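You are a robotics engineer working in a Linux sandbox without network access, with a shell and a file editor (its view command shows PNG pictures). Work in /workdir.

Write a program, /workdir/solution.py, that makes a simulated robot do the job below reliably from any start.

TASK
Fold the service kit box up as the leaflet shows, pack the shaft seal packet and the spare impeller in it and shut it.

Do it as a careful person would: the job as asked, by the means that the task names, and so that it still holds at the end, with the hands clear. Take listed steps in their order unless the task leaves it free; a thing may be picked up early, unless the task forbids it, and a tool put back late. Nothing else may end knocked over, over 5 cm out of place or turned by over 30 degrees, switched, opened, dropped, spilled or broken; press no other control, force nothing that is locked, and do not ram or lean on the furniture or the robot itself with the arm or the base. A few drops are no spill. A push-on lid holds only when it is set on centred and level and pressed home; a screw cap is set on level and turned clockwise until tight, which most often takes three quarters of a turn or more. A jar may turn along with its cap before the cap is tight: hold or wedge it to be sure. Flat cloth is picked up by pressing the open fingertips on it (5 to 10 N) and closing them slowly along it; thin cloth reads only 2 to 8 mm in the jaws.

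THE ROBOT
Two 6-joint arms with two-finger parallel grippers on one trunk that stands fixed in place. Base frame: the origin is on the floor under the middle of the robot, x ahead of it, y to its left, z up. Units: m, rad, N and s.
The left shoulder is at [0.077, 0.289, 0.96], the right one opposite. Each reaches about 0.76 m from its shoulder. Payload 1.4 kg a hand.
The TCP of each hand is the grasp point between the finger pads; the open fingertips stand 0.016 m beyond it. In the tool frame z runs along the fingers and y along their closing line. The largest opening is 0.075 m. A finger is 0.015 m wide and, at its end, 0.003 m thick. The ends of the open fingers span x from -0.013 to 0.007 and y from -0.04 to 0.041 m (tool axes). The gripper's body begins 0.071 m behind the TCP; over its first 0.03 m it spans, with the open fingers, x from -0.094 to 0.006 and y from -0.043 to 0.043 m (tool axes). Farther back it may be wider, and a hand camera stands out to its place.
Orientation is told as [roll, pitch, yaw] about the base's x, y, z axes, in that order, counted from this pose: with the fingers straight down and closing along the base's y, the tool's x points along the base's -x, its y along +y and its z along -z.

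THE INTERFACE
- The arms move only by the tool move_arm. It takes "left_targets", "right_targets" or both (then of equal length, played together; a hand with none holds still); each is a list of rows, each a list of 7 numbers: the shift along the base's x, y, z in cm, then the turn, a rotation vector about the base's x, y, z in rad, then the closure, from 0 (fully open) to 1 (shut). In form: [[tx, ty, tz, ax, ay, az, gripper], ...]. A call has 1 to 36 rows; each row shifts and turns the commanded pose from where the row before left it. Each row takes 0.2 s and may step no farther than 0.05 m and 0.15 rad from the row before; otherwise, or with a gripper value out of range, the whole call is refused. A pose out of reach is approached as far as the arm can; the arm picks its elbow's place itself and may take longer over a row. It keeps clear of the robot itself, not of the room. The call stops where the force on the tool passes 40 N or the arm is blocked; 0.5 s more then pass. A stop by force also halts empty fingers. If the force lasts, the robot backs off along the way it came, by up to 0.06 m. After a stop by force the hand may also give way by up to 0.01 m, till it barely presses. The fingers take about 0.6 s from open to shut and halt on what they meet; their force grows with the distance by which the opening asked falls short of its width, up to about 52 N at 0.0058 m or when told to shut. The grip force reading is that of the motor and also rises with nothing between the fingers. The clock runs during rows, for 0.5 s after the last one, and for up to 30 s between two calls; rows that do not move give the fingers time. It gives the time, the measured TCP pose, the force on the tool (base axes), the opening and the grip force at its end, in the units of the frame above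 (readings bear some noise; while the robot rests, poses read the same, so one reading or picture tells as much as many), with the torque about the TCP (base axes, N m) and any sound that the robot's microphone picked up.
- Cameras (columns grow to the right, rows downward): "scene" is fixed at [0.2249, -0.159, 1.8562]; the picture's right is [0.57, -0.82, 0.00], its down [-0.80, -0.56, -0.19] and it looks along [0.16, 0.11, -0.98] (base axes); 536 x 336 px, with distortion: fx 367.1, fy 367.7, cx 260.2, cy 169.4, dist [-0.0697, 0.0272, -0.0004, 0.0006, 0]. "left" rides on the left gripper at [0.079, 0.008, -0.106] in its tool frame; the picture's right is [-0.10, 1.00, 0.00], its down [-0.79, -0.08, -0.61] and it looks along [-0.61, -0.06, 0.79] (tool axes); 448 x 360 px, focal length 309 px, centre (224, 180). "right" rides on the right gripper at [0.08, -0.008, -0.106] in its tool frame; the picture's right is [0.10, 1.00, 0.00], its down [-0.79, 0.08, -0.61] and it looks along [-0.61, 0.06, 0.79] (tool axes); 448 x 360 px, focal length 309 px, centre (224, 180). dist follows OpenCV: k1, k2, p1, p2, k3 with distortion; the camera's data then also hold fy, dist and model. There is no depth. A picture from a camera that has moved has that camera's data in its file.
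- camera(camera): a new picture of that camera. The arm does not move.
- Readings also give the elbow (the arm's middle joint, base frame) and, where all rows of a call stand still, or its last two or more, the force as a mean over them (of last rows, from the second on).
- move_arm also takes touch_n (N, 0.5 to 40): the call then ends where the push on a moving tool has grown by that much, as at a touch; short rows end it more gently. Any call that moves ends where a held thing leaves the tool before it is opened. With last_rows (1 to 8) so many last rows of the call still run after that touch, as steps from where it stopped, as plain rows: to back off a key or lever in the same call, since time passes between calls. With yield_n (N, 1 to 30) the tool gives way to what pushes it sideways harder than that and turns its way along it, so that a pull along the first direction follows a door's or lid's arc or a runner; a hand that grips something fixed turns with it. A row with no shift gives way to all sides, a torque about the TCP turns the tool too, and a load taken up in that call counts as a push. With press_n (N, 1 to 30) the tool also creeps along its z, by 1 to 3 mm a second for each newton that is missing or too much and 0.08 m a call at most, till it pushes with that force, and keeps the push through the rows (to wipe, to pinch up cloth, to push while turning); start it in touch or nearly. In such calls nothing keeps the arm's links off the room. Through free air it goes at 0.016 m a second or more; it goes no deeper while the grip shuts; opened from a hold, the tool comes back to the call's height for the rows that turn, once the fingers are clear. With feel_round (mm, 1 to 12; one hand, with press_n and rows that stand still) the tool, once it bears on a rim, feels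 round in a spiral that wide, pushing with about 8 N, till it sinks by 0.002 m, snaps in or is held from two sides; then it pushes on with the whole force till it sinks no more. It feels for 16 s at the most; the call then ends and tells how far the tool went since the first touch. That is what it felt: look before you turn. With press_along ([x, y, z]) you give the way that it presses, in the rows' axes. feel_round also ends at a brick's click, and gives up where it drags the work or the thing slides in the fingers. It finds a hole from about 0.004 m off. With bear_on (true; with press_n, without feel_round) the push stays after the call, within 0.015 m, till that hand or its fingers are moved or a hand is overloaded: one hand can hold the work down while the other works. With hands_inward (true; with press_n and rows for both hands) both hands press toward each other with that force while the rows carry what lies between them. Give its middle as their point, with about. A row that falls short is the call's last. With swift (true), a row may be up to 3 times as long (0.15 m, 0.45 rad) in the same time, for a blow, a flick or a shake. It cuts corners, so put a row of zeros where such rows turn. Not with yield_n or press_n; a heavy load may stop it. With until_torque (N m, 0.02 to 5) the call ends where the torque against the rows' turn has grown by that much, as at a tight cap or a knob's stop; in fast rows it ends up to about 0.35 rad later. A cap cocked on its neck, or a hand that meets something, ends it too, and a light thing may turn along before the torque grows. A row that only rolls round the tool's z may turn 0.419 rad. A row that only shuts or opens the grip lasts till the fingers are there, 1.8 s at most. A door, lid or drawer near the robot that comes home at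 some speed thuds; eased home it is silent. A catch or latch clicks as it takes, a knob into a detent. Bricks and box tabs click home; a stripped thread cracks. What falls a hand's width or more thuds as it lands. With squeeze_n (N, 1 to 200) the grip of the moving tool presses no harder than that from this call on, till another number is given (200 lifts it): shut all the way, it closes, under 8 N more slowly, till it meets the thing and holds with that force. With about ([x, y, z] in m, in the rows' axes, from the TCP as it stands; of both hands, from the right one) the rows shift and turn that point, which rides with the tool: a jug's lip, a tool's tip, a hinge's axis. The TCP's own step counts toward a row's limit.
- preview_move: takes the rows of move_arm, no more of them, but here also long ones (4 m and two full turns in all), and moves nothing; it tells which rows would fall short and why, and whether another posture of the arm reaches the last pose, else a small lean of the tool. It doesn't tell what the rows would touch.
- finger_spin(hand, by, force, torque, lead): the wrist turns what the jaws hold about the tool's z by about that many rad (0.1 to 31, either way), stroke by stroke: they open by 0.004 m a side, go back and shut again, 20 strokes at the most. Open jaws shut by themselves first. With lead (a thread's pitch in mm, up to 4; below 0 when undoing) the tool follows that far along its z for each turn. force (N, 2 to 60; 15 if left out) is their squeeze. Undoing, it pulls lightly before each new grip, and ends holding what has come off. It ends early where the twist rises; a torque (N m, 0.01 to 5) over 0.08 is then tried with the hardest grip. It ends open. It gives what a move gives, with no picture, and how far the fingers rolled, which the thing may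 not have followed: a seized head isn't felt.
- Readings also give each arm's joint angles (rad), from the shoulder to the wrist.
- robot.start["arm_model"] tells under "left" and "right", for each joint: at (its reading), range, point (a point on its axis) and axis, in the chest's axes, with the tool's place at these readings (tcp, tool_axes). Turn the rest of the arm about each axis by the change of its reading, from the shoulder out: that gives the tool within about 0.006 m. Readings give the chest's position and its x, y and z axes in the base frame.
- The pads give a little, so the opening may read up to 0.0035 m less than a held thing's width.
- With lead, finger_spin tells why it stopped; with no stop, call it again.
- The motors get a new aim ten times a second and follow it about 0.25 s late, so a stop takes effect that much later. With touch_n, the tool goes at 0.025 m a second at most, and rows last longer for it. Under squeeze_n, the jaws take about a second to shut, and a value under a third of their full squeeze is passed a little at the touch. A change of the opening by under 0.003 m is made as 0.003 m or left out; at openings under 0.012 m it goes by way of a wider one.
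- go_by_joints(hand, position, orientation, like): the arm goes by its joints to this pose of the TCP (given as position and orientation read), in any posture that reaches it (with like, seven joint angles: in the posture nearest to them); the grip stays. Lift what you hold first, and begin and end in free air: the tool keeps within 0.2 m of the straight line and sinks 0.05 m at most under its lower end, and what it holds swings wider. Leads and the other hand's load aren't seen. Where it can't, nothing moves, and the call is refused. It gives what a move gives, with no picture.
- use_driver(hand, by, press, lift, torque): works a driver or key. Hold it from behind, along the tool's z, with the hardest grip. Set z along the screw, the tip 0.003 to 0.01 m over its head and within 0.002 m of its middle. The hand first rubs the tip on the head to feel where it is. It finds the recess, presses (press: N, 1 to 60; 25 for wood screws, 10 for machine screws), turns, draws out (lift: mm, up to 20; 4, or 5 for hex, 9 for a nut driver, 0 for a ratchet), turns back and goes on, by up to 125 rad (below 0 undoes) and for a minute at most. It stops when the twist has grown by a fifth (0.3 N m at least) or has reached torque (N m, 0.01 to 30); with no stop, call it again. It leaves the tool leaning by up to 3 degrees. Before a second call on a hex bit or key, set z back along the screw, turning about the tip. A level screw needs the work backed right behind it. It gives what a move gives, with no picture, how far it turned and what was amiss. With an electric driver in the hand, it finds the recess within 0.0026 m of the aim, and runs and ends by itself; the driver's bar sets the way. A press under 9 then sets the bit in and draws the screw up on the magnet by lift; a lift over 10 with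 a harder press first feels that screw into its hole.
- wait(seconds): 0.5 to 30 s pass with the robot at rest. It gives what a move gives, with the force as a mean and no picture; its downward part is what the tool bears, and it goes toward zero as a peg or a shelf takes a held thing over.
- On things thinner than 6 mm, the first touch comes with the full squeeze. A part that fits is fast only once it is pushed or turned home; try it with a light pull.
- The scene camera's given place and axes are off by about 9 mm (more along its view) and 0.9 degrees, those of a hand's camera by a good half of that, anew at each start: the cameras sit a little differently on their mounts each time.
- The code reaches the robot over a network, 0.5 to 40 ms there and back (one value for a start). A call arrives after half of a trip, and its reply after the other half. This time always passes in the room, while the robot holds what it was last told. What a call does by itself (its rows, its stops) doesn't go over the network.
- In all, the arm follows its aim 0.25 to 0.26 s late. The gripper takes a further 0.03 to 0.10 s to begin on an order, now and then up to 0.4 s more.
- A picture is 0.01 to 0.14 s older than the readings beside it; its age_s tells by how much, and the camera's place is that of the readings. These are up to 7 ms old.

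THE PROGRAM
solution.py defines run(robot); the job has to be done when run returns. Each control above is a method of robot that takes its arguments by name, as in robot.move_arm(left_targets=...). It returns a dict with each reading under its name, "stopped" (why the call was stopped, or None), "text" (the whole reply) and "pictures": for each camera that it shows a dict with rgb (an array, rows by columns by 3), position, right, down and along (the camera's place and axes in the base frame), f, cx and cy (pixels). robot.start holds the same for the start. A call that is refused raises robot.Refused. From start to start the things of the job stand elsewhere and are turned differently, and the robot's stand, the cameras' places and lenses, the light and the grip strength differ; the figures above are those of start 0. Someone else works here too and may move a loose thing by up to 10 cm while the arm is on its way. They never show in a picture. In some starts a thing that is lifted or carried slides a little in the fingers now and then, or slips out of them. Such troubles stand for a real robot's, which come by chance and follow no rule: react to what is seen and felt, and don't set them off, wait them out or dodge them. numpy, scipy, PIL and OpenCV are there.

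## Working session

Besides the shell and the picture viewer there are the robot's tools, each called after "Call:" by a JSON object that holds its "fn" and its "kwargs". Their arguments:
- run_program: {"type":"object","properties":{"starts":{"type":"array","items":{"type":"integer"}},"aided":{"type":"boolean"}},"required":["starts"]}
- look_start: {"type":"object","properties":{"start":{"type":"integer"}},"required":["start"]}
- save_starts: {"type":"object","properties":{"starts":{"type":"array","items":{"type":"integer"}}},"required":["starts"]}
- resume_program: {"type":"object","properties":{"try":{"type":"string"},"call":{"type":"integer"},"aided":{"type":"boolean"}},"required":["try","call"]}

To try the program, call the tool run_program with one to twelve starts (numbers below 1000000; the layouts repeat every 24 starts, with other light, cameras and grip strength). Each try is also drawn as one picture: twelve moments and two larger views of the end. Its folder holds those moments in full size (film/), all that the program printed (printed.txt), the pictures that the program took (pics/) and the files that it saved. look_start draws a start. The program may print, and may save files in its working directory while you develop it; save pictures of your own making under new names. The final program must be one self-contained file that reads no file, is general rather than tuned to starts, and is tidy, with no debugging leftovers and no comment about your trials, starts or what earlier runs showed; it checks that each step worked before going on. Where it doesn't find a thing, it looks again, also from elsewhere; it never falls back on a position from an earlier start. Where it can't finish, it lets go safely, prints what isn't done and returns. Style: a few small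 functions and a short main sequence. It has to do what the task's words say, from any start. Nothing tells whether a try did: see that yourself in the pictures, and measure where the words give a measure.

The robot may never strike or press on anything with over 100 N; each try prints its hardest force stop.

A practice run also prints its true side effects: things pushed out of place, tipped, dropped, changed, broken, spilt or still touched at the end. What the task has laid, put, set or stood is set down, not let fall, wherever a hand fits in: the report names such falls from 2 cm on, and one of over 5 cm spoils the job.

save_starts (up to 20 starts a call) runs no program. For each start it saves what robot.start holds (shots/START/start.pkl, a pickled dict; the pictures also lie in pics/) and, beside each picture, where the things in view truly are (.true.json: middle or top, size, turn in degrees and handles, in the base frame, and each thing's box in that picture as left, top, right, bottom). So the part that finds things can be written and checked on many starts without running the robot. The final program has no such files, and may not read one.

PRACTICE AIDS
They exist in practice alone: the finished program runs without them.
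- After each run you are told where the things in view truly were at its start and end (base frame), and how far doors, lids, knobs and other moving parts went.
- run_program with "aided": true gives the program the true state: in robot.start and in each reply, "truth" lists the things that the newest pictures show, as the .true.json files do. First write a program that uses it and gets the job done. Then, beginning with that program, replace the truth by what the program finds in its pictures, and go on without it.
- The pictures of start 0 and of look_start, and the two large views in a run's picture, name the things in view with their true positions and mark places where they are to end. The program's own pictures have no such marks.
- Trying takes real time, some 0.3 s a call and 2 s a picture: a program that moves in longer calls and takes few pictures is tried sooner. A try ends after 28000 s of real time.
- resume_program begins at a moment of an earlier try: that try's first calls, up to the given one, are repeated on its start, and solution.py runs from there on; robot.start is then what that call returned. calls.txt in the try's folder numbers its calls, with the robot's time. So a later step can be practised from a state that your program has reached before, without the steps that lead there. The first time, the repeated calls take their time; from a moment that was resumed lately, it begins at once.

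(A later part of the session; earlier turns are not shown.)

```bash
cd /workdir; cat dev/p1.py
```

```text
"""Fold the service kit box, pack the seal packet and the impeller in it, and shut it.

Lengths are in mm, angles in degrees (joint angles in rad), forces in N. The box frame has its origin on the
table under the middle of the base, X toward a side wall, Y toward the lid and Z up.
"""
import cv2
import numpy as np
from scipy.ndimage import gaussian_filter, map_coordinates
from scipy.spatial.transform import Rotation

DEG = np.pi / 180
X, Y, Z = np.eye(3)
HANDS = ("left", "right")
TABLE = 740.0


class Stuck(Exception):
    """A step cannot be completed."""


# ---------------------------------------------------------------- geometry

def vec(*v):
    return np.array(v, float)


def unit(v):
    return v / np.linalg.norm(v, axis=-1, keepdims=True)


def expm(v):
    return Rotation.from_rotvec(v).as_matrix()


def logm(R):
    return Rotation.from_matrix(R).as_rotvec()


def turn(axis, degrees):
    return expm(axis * degrees * DEG)


def heading(degrees):
    return vec(np.cos(degrees * DEG), np.sin(degrees * DEG), 0)


def upright(camera_side):
    """Tool axes with the fingers straight down and the camera toward the given heading."""
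    x = heading(camera_side)
    return np.stack([x, np.cross(-Z, x), -Z], 1)


class View:
    """A pinhole camera with its picture."""

    def __init__(self, picture, position=None, axes=None):
        self.rgb = picture["rgb"].astype(np.float32)
        self.position = 1000 * np.array(picture["position"]) if position is None else position
        self.axes = np.stack([picture[k] for k in ("right", "down", "along")], 1) if axes is None else axes
        self.focal = vec(picture["f"], picture.get("fy", picture["f"]))
        self.centre = vec(picture["cx"], picture["cy"])
        self.dist = picture.get("dist")

    def project(self, points):
        local = (points - self.position) @ self.axes
        xy = local[..., :2] / np.maximum(local[..., 2:], 1)
        if self.dist is not None:
            k1, k2, p1, p2, k3 = self.dist[:5]
            x, y = xy[..., 0], xy[..., 1]
            r2 = np.minimum(x * x + y * y, 2)
            radial = 1 + r2 * (k1 + r2 * (k2 + r2 * k3))
            xy = np.stack([x * radial + 2 * p1 * x * y + p2 * (r2 + 2 * x * x),
                           y * radial + 2 * p2 * x * y + p1 * (r2 + 2 * y * y)], -1)
        return xy * self.focal + self.centre


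def peak(before, middle, after):
    """Where a parabola through three values has its top, counted from the middle one."""
    return np.clip(0.5 * (before - after) / np.minimum(before - 2 * middle + after, -1e-6), -1, 1)


def sample(image, uv, outside=0.0):
    return map_coordinates(image, [uv[..., 1], uv[..., 0]], order=1, cval=outside)


# ---------------------------------------------------------------- the blank

CARD = 3.0
SIDE, EAR, END, LID, FLAP, WING = 86.5, 73.2, 76.6, 129.7, 272.0, 82.0


def blank_panels():
    """name: (parent, point on the crease, folding axis, outline), all as the blank lies flat."""
    def both(half):
        return half + [(-x, y) for x, y in half[::-1]]

    panels = {
        "base": (None, (0, 0), X, both([(SIDE, -END), (SIDE, END)])),
        "front": ("base", (0, -END), -X, both([(88, -129.6), (88, -END)])),
        "top": ("front", (0, -129.6), -X, both([(86, -136.5), (86, -129.6)])),
        "inner": ("top", (0, -136.5), -X, both([(81.2, -185.8), (84.4, -136.5)])),
        "back": ("base", (0, END), X, both([(88, END), (88, LID)])),
        "lid": ("back", (0, LID), X, both([(WING, LID), (WING, FLAP)])),
        "flap": ("lid", (0, FLAP), X, both([(74, FLAP), (62, 316.7)])),
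    }
    for m, tag in ((1, "+"), (-1, "-")):
        panels["side" + tag] = ("base", (m * SIDE, 0), -m * Y,
                                [(m * x, y) for x, y in ((SIDE, -EAR), (140, -EAR), (140, EAR), (SIDE, EAR))])
        for n, end in ((-1, "front"), (1, "back")):
            outline = ((90, EAR), (138, EAR), (138, 112), (128, 132), (90, 132))
            panels[f"{end} ear{tag}"] = ("side" + tag, (0, n * EAR), n * X, [(m * x, n * y) for x, y in outline])
        outline = ((WING, 135.5), (92, 137.5), (103, 146), (116, 163.5), (127.5, 184), (127.5, 247), (WING, 265.5))
        panels["wing" + tag] = ("lid", (m * WING, 0), -m * Y, [(m * x, y) for x, y in outline])
    return panels


PANELS = blank_panels()
NAMES = list(PANELS)


def outline_sides(outline):
    """Start, end and outward normal of each side of a convex outline."""
    a = np.array(outline, float)
    b = np.roll(a, -1, 0)
    normal = unit((b - a)[:, ::-1] * [1, -1])
    return a, b, normal * np.sign(np.sum(normal * (a - a.mean(0)), 1))[:, None]


def blank_edges(spacing=4.0):
    """Points along the outlines: place, outward normal, panel, and the crease they lie on (0 for a cut edge)."""
    rows = []
    for i, (name, (_, _, _, outline)) in enumerate(PANELS.items()):
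        for a, b, normal in zip(*outline_sides(outline)):
            crease = 0
            for j, (parent, point, axis, _) in enumerate(PANELS.values()):
                on_line = abs(normal @ axis[:2]) < 0.01 and abs(normal @ (a - point)) < 0.5
                if j and on_line and (j == i or parent == name):
                    crease = j
            length = np.linalg.norm(b - a)
            for u in np.arange(3, length - 2, spacing):
                p = a + (b - a) * u / length
                tab = name == "inner" and normal[1] < -0.99 and 27 < abs(p[0]) < 68
                if not tab:
                    rows.append([*p, CARD / 2, *normal, 0, i, crease])
    rows = np.array(rows)
    return rows[:, :3], rows[:, 3:6], rows[:, 6].astype(int), rows[:, 7].astype(int)


EDGE_POINT, EDGE_NORMAL, EDGE_PANEL, EDGE_CREASE = blank_edges()
OUTLINES = [outline_sides(p[3]) for p in PANELS.values()]
MOVES = np.eye(len(NAMES), dtype=bool)
for _i, (_parent, *_) in enumerate(PANELS.values()):
    if _parent:
        MOVES[_i] |= MOVES[NAMES.index(_parent)]


def fold_up(origin, yaw, angles):
    """Rotation and shift of every panel, and point and axis of its crease, for the given crease angles."""
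    rotations, shifts, points, axes = [], [], [], []
    for (parent, point, axis, _), angle in zip(PANELS.values(), angles):
        i = NAMES.index(parent) if parent else None
        R, t = (rotations[i], shifts[i]) if parent else (turn(Z, yaw), origin)
        point = vec(*point, CARD / 2)
        points.append(R @ point + t)
        axes.append(R @ axis)
        rotations.append(R @ turn(axis, angle if parent else 0))
        shifts.append(points[-1] - rotations[-1] @ point)
    return tuple(map(np.array, (rotations, shifts, points, axes)))


def first_hit(eye, targets, rotations, shifts, skip):
    """How far along each ray (1 at its target) the nearest panel other than `skip` is met."""
    nearest = np.full(len(targets), np.inf)
    for i, (R, t, (corners, _, normals)) in enumerate(zip(rotations, shifts, OUTLINES)):
        start, ray = (eye - t) @ R, (targets - eye) @ R
        reach = (CARD / 2 - start[2]) / np.where(np.abs(ray[:, 2]) < 1e-6, 1e-6, ray[:, 2])
        at = start[:2] + reach[:, None] * ray[:, :2]
        inside = (at @ normals.T - np.sum(corners * normals, 1) < 1).all(1)
        nearest = np.where(inside & (reach > 0) & (skip != i), np.minimum(nearest, reach), nearest)
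    return nearest


# ---------------------------------------------------------------- the arms

LINKS = np.array([[0, 0, 0], [20, 0, 0], [0, 0, 264], [-60, 0, 245], [0, 0, 74], [0, 0, 0]], float)
JOINT_AXES = np.array([Z, Y, Y, Y, X, Z])
WRIST_TO_TCP = vec(44, 0, 166.3)
JOINT_LOW = vec(-2.58, -1.53, 0.3, -1.536, -1.53, -2.059)
JOINT_HIGH = vec(2.58, 2.05, 3.05, 1.536, 1.53, 2.059)
STIFFNESS = 1000 * vec(80, 80, 80, 10, 10, 10)
FRICTION = vec(0.003, 0.013, 0.009, 0.007, 0.0085, 0.007)
DROOP = vec(0, 0.003, -0.007, 0.003, 0, 0)
TIP = vec(0, 0, 16)
OPEN = 75.0


def chain(shoulder, joints):
    """TCP, tool axes, and the axis and a point of every joint, for any number of postures."""
    turns = expm((JOINT_AXES * joints[..., None]).reshape(-1, 3)).reshape(*joints.shape, 3, 3)
    R, p, axes, points = np.broadcast_to(np.eye(3), turns[..., 0, :, :].shape), shoulder, [], []
    for k in range(6):
        p = p + R @ LINKS[k]
        axes.append(R @ JOINT_AXES[k])
        points.append(p)
        R = R @ turns[..., k, :, :]
    return p + R @ WRIST_TO_TCP, R, np.stack(axes, -2), np.stack(points, -2)


def solve(shoulder, tcp, R):
    """Joint angles for any number of poses, and the margin (rad) that each keeps to the arm's limits."""
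    wrist = tcp - R @ WRIST_TO_TCP - shoulder
    swing = np.arctan2(wrist[..., 1], wrist[..., 0])
    c, s = np.cos(swing)[..., None], np.sin(swing)[..., None]
    ahead, aside = c * R[..., 0, :] + s * R[..., 1, :], c * R[..., 1, :] - s * R[..., 0, :]
    pitch = np.arctan2(ahead[..., 2], R[..., 2, 2]) % (2 * np.pi)
    out = np.hypot(wrist[..., 0], wrist[..., 1]) - LINKS[1, 0] - LINKS[4, 2] * np.sin(pitch)
    up = wrist[..., 2] - LINKS[4, 2] * np.cos(pitch)
    upper, fore = LINKS[2, 2], np.linalg.norm(LINKS[3])
    stretch = (out ** 2 + up ** 2 - upper ** 2 - fore ** 2) / (2 * upper * fore)
    bend = np.arccos(np.clip(stretch, -1, 1))
    lift = np.arctan2(out, up) - np.arctan2(fore * np.sin(bend), upper + fore * np.cos(bend))
    elbow = bend - np.arctan2(LINKS[3, 0], LINKS[3, 2])
    joints = np.stack([swing, lift, elbow, pitch - lift - elbow, -np.arcsin(np.clip(aside[..., 2], -1, 1)),
                       np.arctan2(aside[..., 0], aside[..., 1])], -1)
    margin = np.minimum(joints - JOINT_LOW, JOINT_HIGH - joints).min(-1)
    return joints, np.minimum(margin, 2 * (0.98 - stretch))


def gravity_load(shoulder, joints):
    """The weight's torque on each joint, scaled to about one."""
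    tcp, R, axes, points = chain(shoulder, joints)
    masses = ((1.0, points[1:3].mean(0), 2), (1.0, points[2:4].mean(0), 3), (0.85, points[4], 4),
              (0.7, tcp + R @ vec(-40, 0, -110), 6))
    torque = sum((np.arange(6) < n) * np.sum(np.cross(at - points, -9.81 * kg * Z) * axes, 1) for kg, at, n in masses)
    return torque / vec(1000, 6000, 3000, 1000, 1000, 1000)


class Arm:
    """One arm: its readings, its calibration, and the rows that bring a point of the hand to a goal."""

    # joint offsets, sag of four joints, camera shift and camera turn
    SPREAD = np.r_[[1.3 * DEG] * 3, [2 * DEG] * 3, [0.5 * DEG] * 4, [5.0] * 3, [0.5 * DEG] * 3]
    USUAL = np.r_[[0] * 6, vec(0.5, 0.2, 1.0, 1.0) * DEG, [0] * 6]

    def __init__(self, name, start, calibration):
        self.name, self.cal = name, calibration
        self.shoulder = 1000 * np.array(start["chest position"]) + vec(60, 300 if name == "left" else -300, 0)
        self.read(start)
        tcp, R = chain(self.shoulder, self.joints)[:2]
        view = View(start["pictures"][name])
        self.mount = (view.position - tcp) @ R, R.T @ view.axes
        self.point, self.width = TIP, self.opening
        self.fingers = None
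        self.rest()

    def read(self, reply):
        R = Rotation.from_euler("xyz", reply[self.name + "_orientation"]).as_matrix() @ upright(180)
        self.joints = solve(self.shoulder, 1000 * np.array(reply[self.name + "_position"]), R)[0]
        self.opening = 1000 * reply[self.name + "_gripper_width"]

    def rest(self):
        """Take the measured posture as the commanded one."""
        self.aim, self.sent = self.joints, self.joints
        self.sliding, self.force = np.zeros(6), np.zeros(3)

    def slack(self, joints):
        return self.cal[:6] + np.r_[0, self.cal[6:10], 0] * gravity_load(self.shoulder, joints)

    def pose(self, joints=None):
        """Where the chosen point of the hand truly is, and the tool axes."""
        joints = self.joints if joints is None else joints
        tcp, R = chain(self.shoulder, joints + self.slack(joints))[:2]
        return tcp + R @ self.point, R

    def camera(self):
        """Place and axes of the hand camera, and how both change with the calibration."""
        tcp, R, axes, points = chain(self.shoulder, self.joints + self.slack(self.joints))
        position = tcp + R @ (self.mount[0] + self.cal[10:13])
        twists = np.c_[np.cross(axes, position - points), axes]
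        sag = (twists * gravity_load(self.shoulder, self.joints)[:, None])[1:5]
        change = np.r_[twists, sag, np.kron(np.eye(2), R.T)]
        return position, R @ expm(self.cal[13:16]) @ self.mount[1], change.T

    def push(self):
        """The force that the hand exerts, from how far the joints are held back."""
        tcp, R, axes, points = chain(self.shoulder, self.joints)
        lever = np.cross(axes, tcp + R @ self.point - points) / (STIFFNESS * FRICTION)[:, None]
        lag = (self.sent - self.joints - DROOP) / FRICTION - 0.7 * self.sliding
        return np.linalg.lstsq(lever, lag, rcond=None)[0]

    def row(self, p, R, force, width):
        """One row toward a true pose, led by what friction and the wanted force will hold the joints back."""
        joints, margin = solve(self.shoulder, p - R @ self.point, R)
        if margin < -0.25:
            raise Stuck(f"a pose is out of the {self.name} arm's reach")
        _, _, axes, points = chain(self.shoulder, joints)
        aim = joints - self.slack(joints)
        self.sliding = np.clip(self.sliding + (aim - self.aim) / 0.004, -1, 1)
        lead = np.cross(axes, p - points) @ force / STIFFNESS + FRICTION * self.sliding + DROOP
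        sent = np.clip(aim + lead, JOINT_LOW + 0.01, JOINT_HIGH - 0.01)
        (p0, R0), (p1, R1) = chain(self.shoulder, self.sent)[:2], chain(self.shoulder, sent)[:2]
        self.aim, self.sent, self.force, self.width = aim, sent, force, width
        return [*map(float, (p1 - p0) / 10), *map(float, logm(R1 @ R0.T)), float(np.clip(1 - width / OPEN, 0, 1))]


def finger_hull(side, opening):
    """Corners of one finger in the tool frame."""
    corners = [(6, 0, 16), (-6, 0, 16), (6, 3, 16), (-6, 3, 16), (7, 0, -65), (7, 32, -42), (7, 32, -65),
               (-70, 0, -42), (-70, 32, -42)]
    return np.array(corners, float) * [1, side, 1] + side * opening / 2 * Y


def hand_hulls(arm):
    """Convex pieces that cover the hand and the forearm, in the base frame."""
    tcp, R, _, points = chain(arm.shoulder, arm.joints + arm.slack(arm.joints))
    cube = np.array([[x, y, z] for x in (-1, 1) for y in (-1, 1) for z in (-1, 1)], float)
    hulls = [tcp + finger_hull(side, arm.opening) @ R.T for side in (1, -1)]
    hulls.append(tcp + (vec(-44, 0, -115) + cube * [52, 58, 55]) @ R.T)
    hulls.append(tcp + (vec(50, 0, -125) + cube * [60, 25, 25]) @ R.T)
    return hulls + [np.r_[a + 40 * cube, b + 40 * cube] for a, b in zip(points[1:4], points[2:5])]


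def covered(view, hulls, margin):
    """The pixels that convex pieces hide, widened by a margin."""
    mask = np.zeros(view.rgb.shape[:2], np.uint8)
    for hull in hulls:
        hull = np.concatenate([hull, (hull[:, None] + hull[None]).reshape(-1, 3) / 2])
        hull = hull[(hull - view.position) @ view.axes[:, 2] > 15]
        if len(hull):
            cv2.fillConvexPoly(mask, cv2.convexHull(view.project(hull).astype(np.int32)), 1)
    return cv2.dilate(mask, cv2.getStructuringElement(cv2.MORPH_ELLIPSE, (2 * margin + 1,) * 2)) > 0


# ---------------------------------------------------------------- what is known of the box and the arms

class Belief:
    """A Kalman estimate of the box's place, its crease angles and both arms' calibration, fed by pictures."""

    PLACE, ANGLES = slice(0, 4), slice(4, 4 + len(NAMES))
    CAL = {"left": slice(ANGLES.stop, ANGLES.stop + 16), "right": slice(ANGLES.stop + 16, ANGLES.stop + 32)}

    def __init__(self, start):
        self.x = np.r_[0, 0, TABLE, 0, np.zeros(len(NAMES)), Arm.USUAL, Arm.USUAL]
        self.cov = np.diag(np.r_[15, 15, 3, 3, np.full(len(NAMES), 0.05), Arm.SPREAD, Arm.SPREAD] ** 2)
        self.arms = {name: Arm(name, start, self.x[self.CAL[name]]) for name in HANDS}

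    @property
    def origin(self):
        return self.x[:3].copy()

    @property
    def axes(self):
        return turn(Z, self.x[3])

    @property
    def angles(self):
        return self.x[self.ANGLES]

    def place_box(self, place, yaw):
        """Adopt a rough place."""
        self.x[:2], self.x[3] = place[:2], yaw
        self.loosen(6, 2)

    def angle(self, name):
        return self.x[self.ANGLES][NAMES.index(name)]

    def expect(self, name, angle, spread):
        """Replace what is known of a crease."""
        i = self.ANGLES.start + NAMES.index(name)
        self.x[i], self.cov[i], self.cov[:, i] = angle, 0, 0
        self.cov[i, i] = spread ** 2

    def loosen(self, shift, twist):
        """Allow for the box having slid."""
        self.cov[self.PLACE, self.PLACE] += np.diag(vec(shift, shift, 0, twist) ** 2)

    def folded(self):
        return fold_up(self.origin, self.x[3], self.x[self.ANGLES])

    def hand_view(self, name, picture, jitter=np.zeros(6)):
        position, axes, _ = self.arms[name].camera()
        return View(picture, position + jitter[:3], expm(jitter[3:]) @ axes)

    def motion_in(self, view, name, points):
        """How the pixels of fixed points move with the state and with the camera's own jitter."""
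        pixel = np.stack([view.project(points + 0.01 * e) - view.project(points) for e in np.eye(3)], -1) / 0.01
        jitter = -np.concatenate([pixel, np.cross((points - view.position)[:, None], pixel)], -1)
        state = np.zeros((len(points), 2, len(self.x)))
        state[..., self.CAL[name]] = jitter @ self.arms[name].camera()[2]
        return pixel, np.concatenate([state, jitter], -1)

    def see_fingertips(self, name, pictures):
        """Fix the camera's mount by the tips of the open fingers, which stay dark in every picture."""
        arm = self.arms[name]
        brightest = np.max([gaussian_filter(p["rgb"].mean(2), 0.6) for p in pictures], 0)
        tips = np.array([[5.5, side * 39.5, 16] for side in (1, -1)])

        def pixels(cal):
            return View(pictures[0], arm.mount[0] + cal[10:13], expm(cal[13:16]) @ arm.mount[1]).project(tips).ravel()

        found = []
        for u, v in pixels(np.zeros(16)).reshape(2, 2).astype(int):
            patch = brightest[v - 55:v + 75, u - 55:u + 55]
            level = (np.percentile(patch, 3) + np.percentile(patch[:15], 50)) / 2
            labels = cv2.connectedComponents((patch < level).astype(np.uint8))[1]
            finger = np.isin(labels, labels[-1][labels[-1] > 0])
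            top = np.flatnonzero(finger.sum(1) >= 2)
            if not len(top) or top[0] < 3:
                return False
            rows = slice(top[0] - 1, top[0] + 3)
            column = np.nonzero(finger[rows])[1].mean()
            profile = sample(patch, np.c_[np.full(50, column), top[0] - 3 + np.arange(50) / 10])
            found += [u - 55 + column, v - 55 + top[0] - 3 + np.argmax(profile < level) / 10]
        for _ in range(1):
            H = np.zeros((4, len(self.x)))
            H[:, self.CAL[name]] = np.stack([pixels(arm.cal + 1e-4 * e) - pixels(arm.cal) for e in np.eye(16)], 1) / 1e-4
            gain = self.cov @ H.T @ np.linalg.inv(H @ self.cov @ H.T + 0.5 ** 2 * np.eye(4))
            self.x += gain @ (found - pixels(arm.cal))
            self.cov -= gain @ H @ self.cov
        return True

    def visible_edges(self, view, hidden):
        """Outline points that this camera sees, their image normals, and whether card lies behind them."""
        rotations, shifts, _, _ = self.folded()
        R = rotations[EDGE_PANEL]
        points = np.einsum("nij,nj->ni", R, EDGE_POINT) + shifts[EDGE_PANEL]
        outward, face = np.einsum("nij,nj->ni", R, EDGE_NORMAL), R[:, :, 2]
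        facing = np.sum(unit(view.position - points) * face, 1)
        points += (np.sign(facing) * CARD / 2)[:, None] * face
        uv = view.project(points)
        normal = unit((view.project(points + 0.1 * np.cross(outward, face)) - uv)[:, ::-1] * [1, -1] + 1e-9)
        normal *= np.sign(np.sum((view.project(points + 0.1 * outward) - uv) * normal, 1))[:, None]
        seen = (EDGE_CREASE == 0) & (np.abs(facing) > 0.2) & ((points - view.position) @ view.axes[:, 2] > 40)
        seen &= sample(hidden, uv, 1) < 0.5
        seen &= first_hit(view.position, points, rotations, shifts, EDGE_PANEL) > 0.99
        on_card = np.isfinite(first_hit(view.position, points + 5 * outward, rotations, shifts, EDGE_PANEL))
        return points[seen], uv[seen], normal[seen], EDGE_PANEL[seen], on_card[seen]

    def see_box(self, name, picture):
        """Fit the box's outline to a hand camera's picture. Returns the share of the outline that agrees."""
        n = len(self.x)
        drift = np.zeros(n)
        drift[self.CAL[name]][:6] = 0.04 * DEG
        prior = np.r_[self.x, np.zeros(6)]
        information = np.linalg.inv(np.pad(self.cov + np.diag(drift ** 2), (0, 6))
                                    + np.diag(np.r_[np.zeros(n), [0.6] * 3, [0.12 * DEG] * 3] ** 2))
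        state, cov = prior.copy(), np.linalg.inv(information)
        view = self.hand_view(name, picture)
        own = self.arms[name]
        other = self.arms[HANDS[name == "left"]]
        hidden = covered(view, hand_hulls(own)[:3], 8) | covered(view, hand_hulls(other), 8)
        hidden = hidden.astype(np.float32)
        brown = gaussian_filter(view.rgb[..., 0] - view.rgb[..., 2], 0.8)
        for shrink in (1, 0.8, 0.6, 0.4, 0.25, 0.15, 0.08, 0.04, 0.02):
            view = self.hand_view(name, picture, state[n:])
            points, uv, normal, panel, on_card = (a for a in self.visible_edges(view, hidden))
            points, uv, normal, panel = (a[~on_card] for a in (points, uv, normal, panel))
            if len(points) < 10:
                break
            pixel, H = self.motion_in(view, name, points)
            _, _, creases, axes = self.folded()
            H[..., :3] = pixel
            H[..., 3] = np.einsum("nij,nj->ni", pixel, np.cross(Z, points - self.origin)) * DEG
            swing = np.cross(axes, points[:, None] - creases) * MOVES[panel][..., None] * DEG
            H[..., self.ANGLES][..., 1:] = np.einsum("nij,nkj->nik", pixel, swing[:, 1:])
            H = np.einsum("ni,nik->nk", normal, H)
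            reach = np.clip(3 * shrink * np.sqrt(np.sum(H @ cov * H, 1)), 3, 60)
            offset, strength = nearest_edge(brown, hidden, uv, normal, reach)
            found = strength > 0.2 * np.percentile(brown, 95)
            step = np.zeros(n + 6)
            for k in range(10):
                scale = np.maximum(0.7, reach * (1 if k < 2 else 0.2))
                weight = found / (1 + ((offset - H @ step) / scale) ** 2) ** 2 / (reach / 2) ** 2
                total = information + (H.T * weight) @ H
                step = np.linalg.solve(total, (H.T * weight) @ offset - information @ (state - prior))
            state += step
            self.x[:] = state[:n]
        else:
            agree = found & (np.abs(offset - H @ step) < 1.5)
            self.last_fit = view, uv, agree
            if agree.mean() > 0.4:
                self.cov = np.linalg.inv(total)[:n, :n]
                return agree.mean()
        self.x[:] = prior[:n]
        return 0.0


def nearest_edge(image, hidden, uv, normal, reach):
    """Offset and size of the clearest drop in the image along each normal, near ones preferred."""
    steps = np.arange(-reach.max() - 2, reach.max() + 2.1, 0.5)
    line = uv[:, None] + normal[:, None] * steps[:, None]
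    values, blocked = sample(image, line), sample(hidden, line, 1) > 0
    drop = np.where(blocked[:, :-6] | blocked[:, 6:], 0, values[:, :-6] - values[:, 6:])
    steps = steps[3:-3]
    away = np.abs(steps) / reach[:, None]
    best = np.clip(np.where(away <= 1, drop * (1 - 0.4 * away), -1).argmax(1), 1, len(steps) - 2)
    around = [drop[np.arange(len(uv)), best + k] for k in (-1, 0, 1)]
    return steps[best] + 0.5 * peak(*around), around[1]
```

```bash
cd /workdir; cat dev/p2.py
```

```text
from p1b import *
import re


# ---------------------------------------------------------------- moving

class Rig:
    """The robot: moves are queued for each hand, in the box frame, and then played together."""
    adrift = set()
    table = leaflet = None
    scene_shift = np.zeros(3)
    items = None
    heard = []

    def __init__(self, robot):
        self.robot = robot
        self.belief = Belief(robot.start)
        self.arms = self.belief.arms
        self.rows = {name: [] for name in HANDS}
        self.origin, self.axes = np.zeros(3), np.eye(3)

    def use_box_frame(self):
        self.origin, self.axes = self.belief.origin, self.belief.axes

    def at(self, name, commanded=False):
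        """Place and axes of the hand's working point in the box frame."""
        arm = self.arms[name]
        p, R = arm.pose(arm.aim if commanded else None)
        return (p - self.origin) @ self.axes, self.axes.T @ R

    def push(self, name):
        return self.arms[name].push() @ self.axes

    def to(self, name, p=None, R=None, force=None, width=None, speed=60, spin=30):
        """Queue a straight move of the working point; what is left out stays as it is."""
        arm = self.arms[name]
        p0, R0 = self.at(name, commanded=True)
        force0, width0 = arm.force @ self.axes, arm.width
        shift = np.zeros(3) if p is None else p - p0
        rotation = np.zeros(3) if R is None else logm(R @ R0.T)
        more = np.zeros(3) if force is None else force - force0
        seconds = np.linalg.norm([shift / speed, rotation / (spin * DEG), more / 15], axis=1).max()
        count = max(1, int(np.ceil(seconds / 0.2)))
        for u in np.arange(1, count + 1) / count:
            self.rows[name].append(arm.row(
                self.origin + self.axes @ (p0 + u * shift), self.axes @ expm(u * rotation) @ R0,
                self.axes @ (force0 + u * more), width0 if width is None else width0 + u * (width - width0)))

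    def stay(self, name, count=1):
        closure = float(np.clip(1 - self.arms[name].width / OPEN, 0, 1))
        self.rows[name] += [[0.0] * 6 + [closure]] * count

    def jaws(self, name, width):
        """Queue a row that only works the jaws, which lasts till they are there."""
        self.stay(name)
        self.arms[name].width = width
        self.stay(name, 2)

    def travel(self, name, p, R, width=None):
        """Queue a move through free air, joint by joint, that does not sink below both of its ends."""
        arm = self.arms[name]
        start = arm.aim + arm.slack(arm.aim)
        goal = solve(arm.shoulder, self.origin + self.axes @ (p - R @ arm.point), self.axes @ R)[0]
        share = np.linspace(0, 1, 25)
        poses = [chain(arm.shoulder, start + u * (goal - start))[:2] for u in share]
        length = sum(max(np.linalg.norm(b[0] - a[0]) / 36, np.linalg.norm(logm(b[1] @ a[1].T)) / 0.11)
                     for a, b in zip(poses, poses[1:]))
        count = int(length * 1.15) + 1
        for u in np.arange(1, count + 1) / count:
            tcp, axes = chain(arm.shoulder, start + u * (goal - start))[:2]
            self.rows[name].append(arm.row(tcp + axes @ arm.point, axes, np.zeros(3),
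                                           arm.width if width is None else width))

    def play(self, may_slip=False, **options):
        """Send what is queued. With `may_slip`, the hands go on to their goals when card slides out of the jaws."""
        count = max(map(len, self.rows.values()))
        for name in HANDS:
            if self.rows[name]:
                self.stay(name, count - len(self.rows[name]))
        rows, self.rows = {n: r for n, r in self.rows.items() if r}, {name: [] for name in HANDS}
        for i in range(0, count, 36):
            reply = self.note(self.robot.move_arm(**{n + "_targets": r[i:i + 36] for n, r in rows.items()}, **options))
            if reply["stopped"]:
                for name, arm in self.arms.items():
                    goal, force = self.at(name, commanded=True), arm.force @ self.axes
                    arm.rest()
                    self.adrift.add(name)
                    if may_slip and "held thing" in reply["stopped"]:
                        self.to(name, *goal, force)
                if any(self.rows.values()):
                    return self.play(may_slip)
                raise Stuck("a move was cut short: " + reply["stopped"])
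            for metres, radians in re.findall(r"short by ([\d.]+) m and ([\d.]+) rad", reply["text"]):
                self.adrift.update(rows)
                if float(metres) > 0.02 or float(radians) > 0.06:
                    raise Stuck("a move fell short")

    def resync(self, name):
        """In free air, make the commanded pose a known one again."""
        arm = self.arms[name]
        tcp, R = chain(arm.shoulder, arm.joints)[:2]
        orientation = Rotation.from_matrix(R @ upright(180).T).as_euler("xyz")
        arm.rest()
        self.note(self.robot.go_by_joints(hand=name, position=list(tcp / 1000), orientation=list(orientation)))
        self.adrift.discard(name)

    def note(self, reply):
        for name, arm in self.arms.items():
            if name + "_position" in reply:
                arm.read(reply)
        self.heard += re.findall("click|thud", reply.get("text", ""))
        return reply

    def picture(self, camera):
        return self.note(self.robot.camera(camera=camera))["pictures"][camera]

    def overview(self, camera, picture=None):
        picture = picture or self.picture(camera)
        if camera == "scene":
            view = View(picture, 1000 * np.array(picture["position"]) + self.scene_shift)
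        else:
            view = self.belief.hand_view(camera, picture)
        bare = None if self.table is None else self.table & ~self.box_cells(view.position) & ~self.leaflet
        return Overview(view, self.belief.origin[2], self.arms.values(), bare)

    def box_cells(self, *eye):
        return silhouette(box_hulls(self.belief.origin, self.belief.x[3], self.belief.angles), *eye)

    def local(self, points):
        """From the base frame to the box frame."""
        return (points - self.origin) @ self.axes

    def look(self, name):
        """Refresh the belief from this hand's camera."""
        picture, belief = self.picture(name), self.belief
        share = belief.see_box(name, picture)
        if share < 0.75:
            yaws = belief.x[3] + np.arange(-30, 31, 2)
            place, yaw, agrees = self.overview(name, picture).find_box(belief.origin, yaws, belief.angles, 130)
            if agrees > 0.7:
                belief.place_box(place, yaw)
                share = belief.see_box(name, picture)
        self.use_box_frame()
        return share

    def joints_for(self, name, p, R):
        """Joint angles and reach margin for poses of the fingertips in the box frame."""
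        return solve(self.arms[name].shoulder, self.origin + (p - R @ TIP) @ self.axes.T, self.axes @ R)


def leaning(toward, degrees):
    """The turn that makes fingers that point down point toward a heading."""
    return turn(np.cross(heading(toward), Z), degrees)


def calibrate(rig, name):
    """Look at the flat blank from several postures to learn where this arm and its camera truly are."""
    axes = np.array([leaning(toward, lean) @ upright(side) for lean in (10, 28)
                     for toward in range(0, 360, 45) for side in range(0, 360, 30)])
    places = 110 * Z - 40 * axes[:, :, 2] * [1, 1, 0]
    joints, margin = rig.joints_for(name, places, axes)
    usable = np.flatnonzero((margin > 0.12) & (np.abs(joints[:, 5]) < 1.4))
    wrists = joints[usable, 3:] * [1, 1, 0.5]
    chosen = [np.linalg.norm(wrists - wrists.mean(0), axis=1).argmin()]
    while len(chosen) < 5:
        chosen.append(np.linalg.norm(wrists[:, None] - wrists[chosen], axis=2).min(1).argmax())
    pictures = []
    for i in sorted(usable[chosen], key=lambda i: joints[i, 5]):
        rig.travel(name, places[i], axes[i], width=OPEN)
        rig.stay(name)
        rig.play()
        pictures.append(rig.picture(name))
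        print(name, rig.belief.see_box(name, pictures[-1]))
    rig.belief.see_fingertips(name, pictures)
    rig.use_box_frame()
```

```bash
cd /workdir; cat dev/p5.py; cat dev/devkit.py; cat dev/log.sh; cat dev/dry.py
```

```text
from p4 import *

# ---------------------------------------------------------------- the lid

SHUT = 2.0
LID_TORQUE, FLAP_TORQUE = 230.0, 190.0


def lift_lid(rig):
    """Take the lid by its raised flap and lift it, with the back wall, far enough for a finger to get behind it."""
    def route(slide, side, lean, backs=(0, 0, 30, 58)):
        stations = []
        for k, back in enumerate(backs):
            flap = rig.belief.angle("flap") + np.interp(back, (0, 58), (12, -8))
            R, t = panel_frame(rig, "flap", back=back, flap=flap)
            stations.append(Station(R @ vec(slide, FLAP + 22, CARD / 2) + t, jaws_across(Y, side, lean, back + flap - 90),
                                    0 if k else 50, TIP, None, min(back / 12, 1.3) * turn(X, back) @ Z))
        return stations

    choices = list(product((-35, 0, 35), (0, 180), range(-24, 25, 6)))
    name, choice = team_up(rig, choices, route, [(lean / 35) ** 2 + abs(slide) / 300 for slide, _, lean in choices],
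                           grips(rig, ("side+", "side-"), 8, {"back": 60}, {"back": 80}, {"back": 95}))
    first, *stations = route(*choice, np.r_[0, 4:59:6])
    rig.to(name, first.place - 30 * first.axes[:, 2], first.axes, width=first.opening)
    rig.to(name, first.place)
    rig.play()
    if not nip(rig, name):
        raise Stuck("the lid's flap was missed")
    for s in stations:
        rig.to(name, s.place, s.axes, s.force)
    rig.stay(name, 25)
    rig.play()
    rig.debug("held", name)
    back_off(rig, name, stations[5:])
    rig.jaws(name, 50)
    rig.to(name, stations[5].place + 50 * Z + 20 * Y)
    rig.play()
    rig.debug("lifted", name)
    rig.belief.expect("back", set_after(58), 8)
    return name


def on_lid(rig, back, lid, radius, slide, axes, sliding=0.0):
    """The shut fingers on the lid's outer face, some way from its crease, with the force that it takes to fold it."""
    R, t = panel_frame(rig, "lid", back=back, lid=lid)
    place = R @ vec(slide, LID + radius, 0) + t
    if back < 90:
        place = R @ vec(slide, FLAP, 0) + t - (FLAP - LID - radius) * Z
    torque = LID_TORQUE * max(min(lid / 14, 1), np.clip((back - 50) / 40, 0, 1) * radius / (radius + 53))
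    return Station(place, axes, SHUT, TIP + 4 * np.sign(-axes[1, 1]) * Y, None, torque / radius * (R @ (Z - sliding * Y)))


def on_flap(rig, lid, flap, slide, axes):
    """The shut fingers on the outer face of the lid's flap, with the force that it takes to bend it."""
    R, t = panel_frame(rig, "flap", back=90, lid=lid, flap=flap)
    bend = FLAP_TORQUE * np.clip((flap - rig.belief.angle("flap")) / 42, 0, 1) / 28
    return Station(R @ vec(slide, FLAP + 29, 0) + t, axes, SHUT, TIP + 4 * np.sign(axes[1, 1]) * Y, None, bend * R @ Z)


def push_back_up(rig, name):
    """While the other hand still holds the box, push the back wall upright and hold it till its crease has set."""
    def route(slide, side, lean, tilt, backs=(30, 60, 90)):
        stations = [on_lid(rig, back, 0, 125, slide, jaws_across(Y, side, lean, tilt)) for back in backs]
        return [s._replace(force=1.3 * turn(X, back - 20) @ Z) for s, back in zip(stations, backs)]

    choice = best_route(rig, name, list(product((-35, 0, 35), (0, 180), range(-24, 25, 6), (-20, -27))), route)
    stations = route(*choice, np.r_[rig.belief.angle("back") - 12:90:7, 90])
    stations.append(stations[-1]._replace(place=stations[-1].place - 12 * Y))
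    rig.arms[name].point = stations[0].point
    rig.travel(name, stations[0].place + 80 * Z + 20 * Y, stations[0].axes, SHUT)
    sweep(rig, {name: slack_start(stations)}, 30)
    back_off(rig, name, stations[3:])
    rig.to(name, stations[3].place + 70 * Z)
    withdraw(rig, name, other(name))
    rig.belief.loosen(3, 1)
    rig.belief.expect("back", set_after(90), 6)


def best_route(rig, name, choices, route):
    routes = [route(*choice) for choice in choices]
    score = rate(rig, name, np.array([[s.place for s in r] for r in routes]), np.array([[s.axes for s in r] for r in routes]),
                 np.array([s.force for s in routes[0]]), SHUT)[0] - [(c[2] / 35) ** 2 + abs(c[0]) / 300 for c in choices]
    print(name, round(score.max(), 2), choices[score.argmax()])
    return choices[score.argmax()]


# the angles of the back wall and the lid, and how far from the lid's crease the finger pushes
LOWER = [(42, 0, 125), (54, 0, 125), (64, 0, 125), (74, 0, 125), (83, 0, 125), (90, 0, 125), (90, 5, 112), (90, 12, 98),
         (90, 20, 85), (90, 28, 73), (90, 36, 63), (90, 43, 55), (90, 49, 48), (90, 54, 43), (90, 57, 40)]
# the angles of the lid and its flap
TUCK = [(46, 56), (53, 58), (58, 63), (62, 71), (64, 80), (65.5, 90), (67, 98), (69, 105), (72, 108), (75, 107), (77, 105)]


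def shut_lid(rig):
    """One hand brings the lid down from behind; the other stops the box, and then tucks the flap in."""
    def rear_route(slide, side, lean, tilt, steps=[LOWER[k] for k in (0, 5, 9, -1)] + [(90, 85, 40)]):
        return [on_lid(rig, *step, slide, jaws_across(Y, side, lean, tilt), 0.45) for step in steps]

    def front_route(slide, side, lean, tilt, steps=[TUCK[k] for k in (0, 5, -1)]):
        axes = jaws_across(-Y, side, lean, tilt)
        stop = Station(vec(slide, -END - CARD / 2, 44), axes, SHUT, TIP + 4 * np.sign(axes[1, 1]) * Y, None, 0 * Z)
        return [stop] + [on_flap(rig, *step, slide, axes) for step in steps]

    rear, front = sorted(HANDS, key=lambda name: -rig.local(rig.arms[name].shoulder)[1])
    pushing = best_route(rig, rear, list(product((-20, 0, 20), (0, 180), range(-24, 25, 6), (-27,))), rear_route)
    tucking = best_route(rig, front, list(product((-20, 0, 20), (0, 180), range(-24, 25, 6), (-30,))), front_route)
    stop = front_route(*tucking)[0]
    print("look", approach(rig, front, stop.place + 70 * Z - 30 * Y, stop.axes))
    start = rear_route(*pushing)[0]
    print("look", approach(rig, rear, start.place + 80 * Z + 20 * Y, start.axes))
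    stop, *tuck = front_route(*tucking, TUCK)
    lower = rear_route(*pushing, LOWER)
    rig.arms[front].point = stop.point
    rig.to(front, stop.place - 12 * Y, width=SHUT)
    rig.to(rear, width=SHUT)
    rig.stay(rear, 4)
    rig.play()
    sweep(rig, {rear: lower[:12], front: [stop._replace(normal=Y, force=-0.6 * (s.force @ Y) * Y) for s in lower[:12]]}, 0)
    rig.to(front, stop.place - 35 * Y, force=0 * Z)
    rig.to(front, vec(tucking[0], -115, 150))
    rig.play()
    sweep(rig, {rear: lower[11:]}, 0)
    follow = [on_lid(rig, 90, max(lid, LOWER[-1][1]), 40, pushing[0], lower[0].axes) for lid, _ in TUCK]
    follow = [s._replace(normal=Y, force=s.force - max(t.force @ Y - 2.5, 0) * (Y + 0.7 * Z)) for s, t in zip(follow, tuck)]
    sweep(rig, {rear: follow, front: tuck}, 0)
    rig.to(front, force=0 * Z)
    rig.to(front, tuck[-1].place - 30 * Y + 20 * Z)
    rig.to(rear, force=-8 * Z)
    rig.play()
    rig.debug("tucked", rear)
    rig.to(rear, on_lid(rig, 90, 90, 40, pushing[0], lower[0].axes).place, force=-14 * Z)
    rig.stay(rear, 40)
    rig.play()
    rig.debug("pressed", rear)
    withdraw(rig, front, rear)
    for panel in ("back", "lid", "flap", "wing+", "wing-"):
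        rig.belief.expect(panel, 90, 3)
import sys,os,pickle,glob,time,numpy as np,cv2
np.set_printoptions(precision=1,suppress=True,linewidth=220)
SHORT={'left side':'side-','right side':'side+','left front ear':'front ear-','right front ear':'front ear+','left back ear':'back ear-','right back ear':'back ear+',
 'front wall':'front','wall top':'top','inner wall':'inner','back wall':'back','lid':'lid','lid flap':'flap','left lid wing':'wing-','right lid wing':'wing+'}
AB={'side-':'s-','side+':'s+','front ear-':'fe-','front ear+':'fe+','back ear-':'be-','back ear+':'be+','front':'fr','top':'tp','inner':'in','back':'bk','lid':'ld','flap':'fl','wing-':'w-','wing+':'w+'}
class Spy:
    "wraps the robot: counts calls, keeps the truth"
    def __init__(s,robot):
        s.r=robot; s.start=robot.start; s.Refused=robot.Refused; s.T={}; s.n=0; s.pics=[]; s.take(robot.start)
    def take(s,r):
        if 'clock' in r: s.clock=r['clock']
        if 'left_position' in r: s.last=r
        t=r.get('truth',[]); t=t if isinstance(t,list) else t['things']
        for x in t: n=x['name'].replace('service kit box ',''); s.T[SHORT.get(n,n)]=x
    def __getattr__(s,k):
        f=getattr(s.r,k)
        def g(**kw):
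            r=f(**kw); s.n+=1; s.take(r)
            if k!='preview_move':
                odd=[l for l in r['text'].split('\n') if l and not l.startswith(('stops so far','left_','right_','clock','chest','left joints','right joints'))]
                if odd and k!='camera': print('   !',s.n,str(odd)[:300])
            if k=='camera': s.pics.append(dict(n=s.n,cam=kw['camera'],pic=r['pictures'][kw['camera']],r={a:b for a,b in s.last.items() if a.startswith(('left_','right_'))},T=dict(s.T)))
            return r
        return g
    def ang(s,n): return s.T[n]['now']
    def box(s): b=s.T['service kit box']; return np.array(b['centre'])*1000,b['yaw']
def show(rig,tag,hands='',est=False):
    s=rig.robot; o=[f'{s.n} {tag}']
    for h,a in rig.arms.items():
        if h[0] in hands: o.append(f"{h[0]}:"+'%.0f,%.0f,%.0f'%tuple(rig.at(h)[0])+' P%.0f,%.0f,%.0f'%tuple(rig.push(h))+f" w{a.opening:.1f} g{s.last[h+'_grasp_force']:.0f}")
    if 'service kit box' in s.T:
        c,y=s.box(); b=np.r_[c,y,s.T['service kit box']['tilt']]; old=s.__dict__.setdefault('old',{})
        if est or np.abs(b-old.get('b',0)).max()>2.5: o.append(f"box{c.round().astype(int)} {y:.0f} t{b[4]:.0f}"); old['b']=b
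        for n,t in s.T.items():
            if 'now' in t and (abs(t['now']-old.get(n,0))>1 or est and abs(t['now'])>1.5): o.append(f"{AB[n]}={t['now']:.0f}"); old[n]=t['now']
    if est: o.append(f"| est{rig.belief.x[:4]} "+' '.join(f"{AB[n]}={rig.belief.angle(n):.0f}" for n in AB if abs(rig.belief.angle(n))>0.9))
    print(*o)
def key(r): return f"{r['clock']:.1f}_"+'_'.join(f'{v:.3f}' for v in list(r['left_position'])+list(r['right_position']))
def staged(robot,Rig,stages):
    "runs the stages; after each one a checkpoint is saved, which a resumed run picks up"
    sys.stdout=open('log.txt','w',buffering=1)
    spy=Spy(robot); first=0; rig=None
    if robot.start['clock']>0:
        best=None
        for f in glob.glob('/workdir/dev/ck/*.key'):
            v=np.loadtxt(f); d=abs(v[0]-spy.clock)*0.003+np.abs(v[1:]-np.r_[spy.last['left_position'],spy.last['right_position']]).sum()
            if best is None or d<best[0]: best=(d,f)
        print('resume',best); rig,name,spy.T,spy.n=pickle.load(open(best[1][:-4]+'.pkl','rb')); rig.robot=spy; spy.take(robot.start); rig.note(robot.start)
        for h,a in rig.arms.items(): a.cal=rig.belief.x[rig.belief.CAL[h]]
        first=[f.__name__ for f in stages].index(name)+1
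    else: rig=Rig(spy)
    try:
        for f in stages[first:]:
            f(rig); spy.take(spy.wait(seconds=0.5)); show(rig,'== '+f.__name__,est=True)
            rig.robot=None; p=f"/workdir/dev/ck/{os.path.basename(os.getcwd())}_{f.__name__}"
            pickle.dump((rig,f.__name__,spy.T,spy.n),open(p+'.pkl','wb')); rig.robot=spy
            np.savetxt(p+'.key',np.r_[spy.clock,spy.last['left_position'],spy.last['right_position']])
    except Exception:
        import traceback; print(traceback.format_exc()[-1500:]); show(rig,'failed','lr',True)
    pickle.dump(spy.pics,open('pics.pkl','wb'))
#!/bin/bash
/workdir/dev/last.sh ${2:-4} ${3:-0.9} ${4:-8} ${1:-250} | sed 's/swept \[[^]]*\] \[[^]]*\]/sw/; s/ w[0-9.]* g[0-2] / /; s/ w[0-9.]* g[0-2]$//; s/| est.*//' | cut -c1-150
"dry run: python3 dev/dry.py CHECKPOINT stage... ; arms follow their aims exactly"
import sys; sys.path.insert(0,'/workdir/dev'); sys.path.insert(0,'/workdir')
import solution as S, pickle, collections, time
from solution import *
class Fake:
    n=0; clock=0; T={}; last=collections.defaultdict(lambda:9.0)
    def ang(s,n): return 0
    def box(s): return np.zeros(3),0
def play(g,**o):
    for h,r in g.rows.items():
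        r=np.array(r)
        if len(r):
            a,b=np.linalg.norm(r[:,:3],axis=1).max(),np.linalg.norm(r[:,3:6],axis=1).max()
            if a>5 or b>0.15: print('  ROW TOO LONG',h,a,b)
        arm=g.arms[h]; arm.joints=arm.aim; arm.opening=arm.width if arm.width>0 else 52 if sys._getframe(1).f_globals['__name__']=='p4' else 2.3
    def bl(arm):
        tcp,R,_,p=chain(arm.shoulder,arm.sent); return np.r_[tcp+BALLS*[1,arm.opening/75,1]@R.T,p[3:4],0.6*p[3:4]+0.4*p[2:3]]
    gap=(cdist(*map(bl,g.arms.values()))-RADII-RADII[:,None]).min()
    if gap<15: print('  GAP',round(gap))
    g.rows={h:[] for h in HANDS}; g.heard.append('click')
Rig.play=play; Rig.picture=lambda g,c:None; Rig.look=lambda g,h:1; Rig.debug=lambda *a:None; S.trueang=S.truebox=S.fine=lambda *g:None; S.show=lambda *a,**k:None
g=pickle.load(open('/workdir/dev/ck/'+sys.argv[1]+'.pkl','rb'))[0]; g.robot=Fake()
for h,a in g.arms.items(): a.cal=g.belief.x[g.belief.CAL[h]]
import p4
if g.table is None:
    g.table=GRID[...,0]+GRID[...,1]>200; g.leaflet=GRID[...,0]+GRID[...,1]>950; g.items={'packet':(vec(767,-179,740),-83),'impeller':(vec(632,-221,740),0)}
p4.see_item=lambda *a:True; S.trueitem=lambda *a:(np.zeros(3),0,0)
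for n in sys.argv[2:]:
    t=time.time(); getattr(S,n)(g); print('==',n,round(time.time()-t,1))
```

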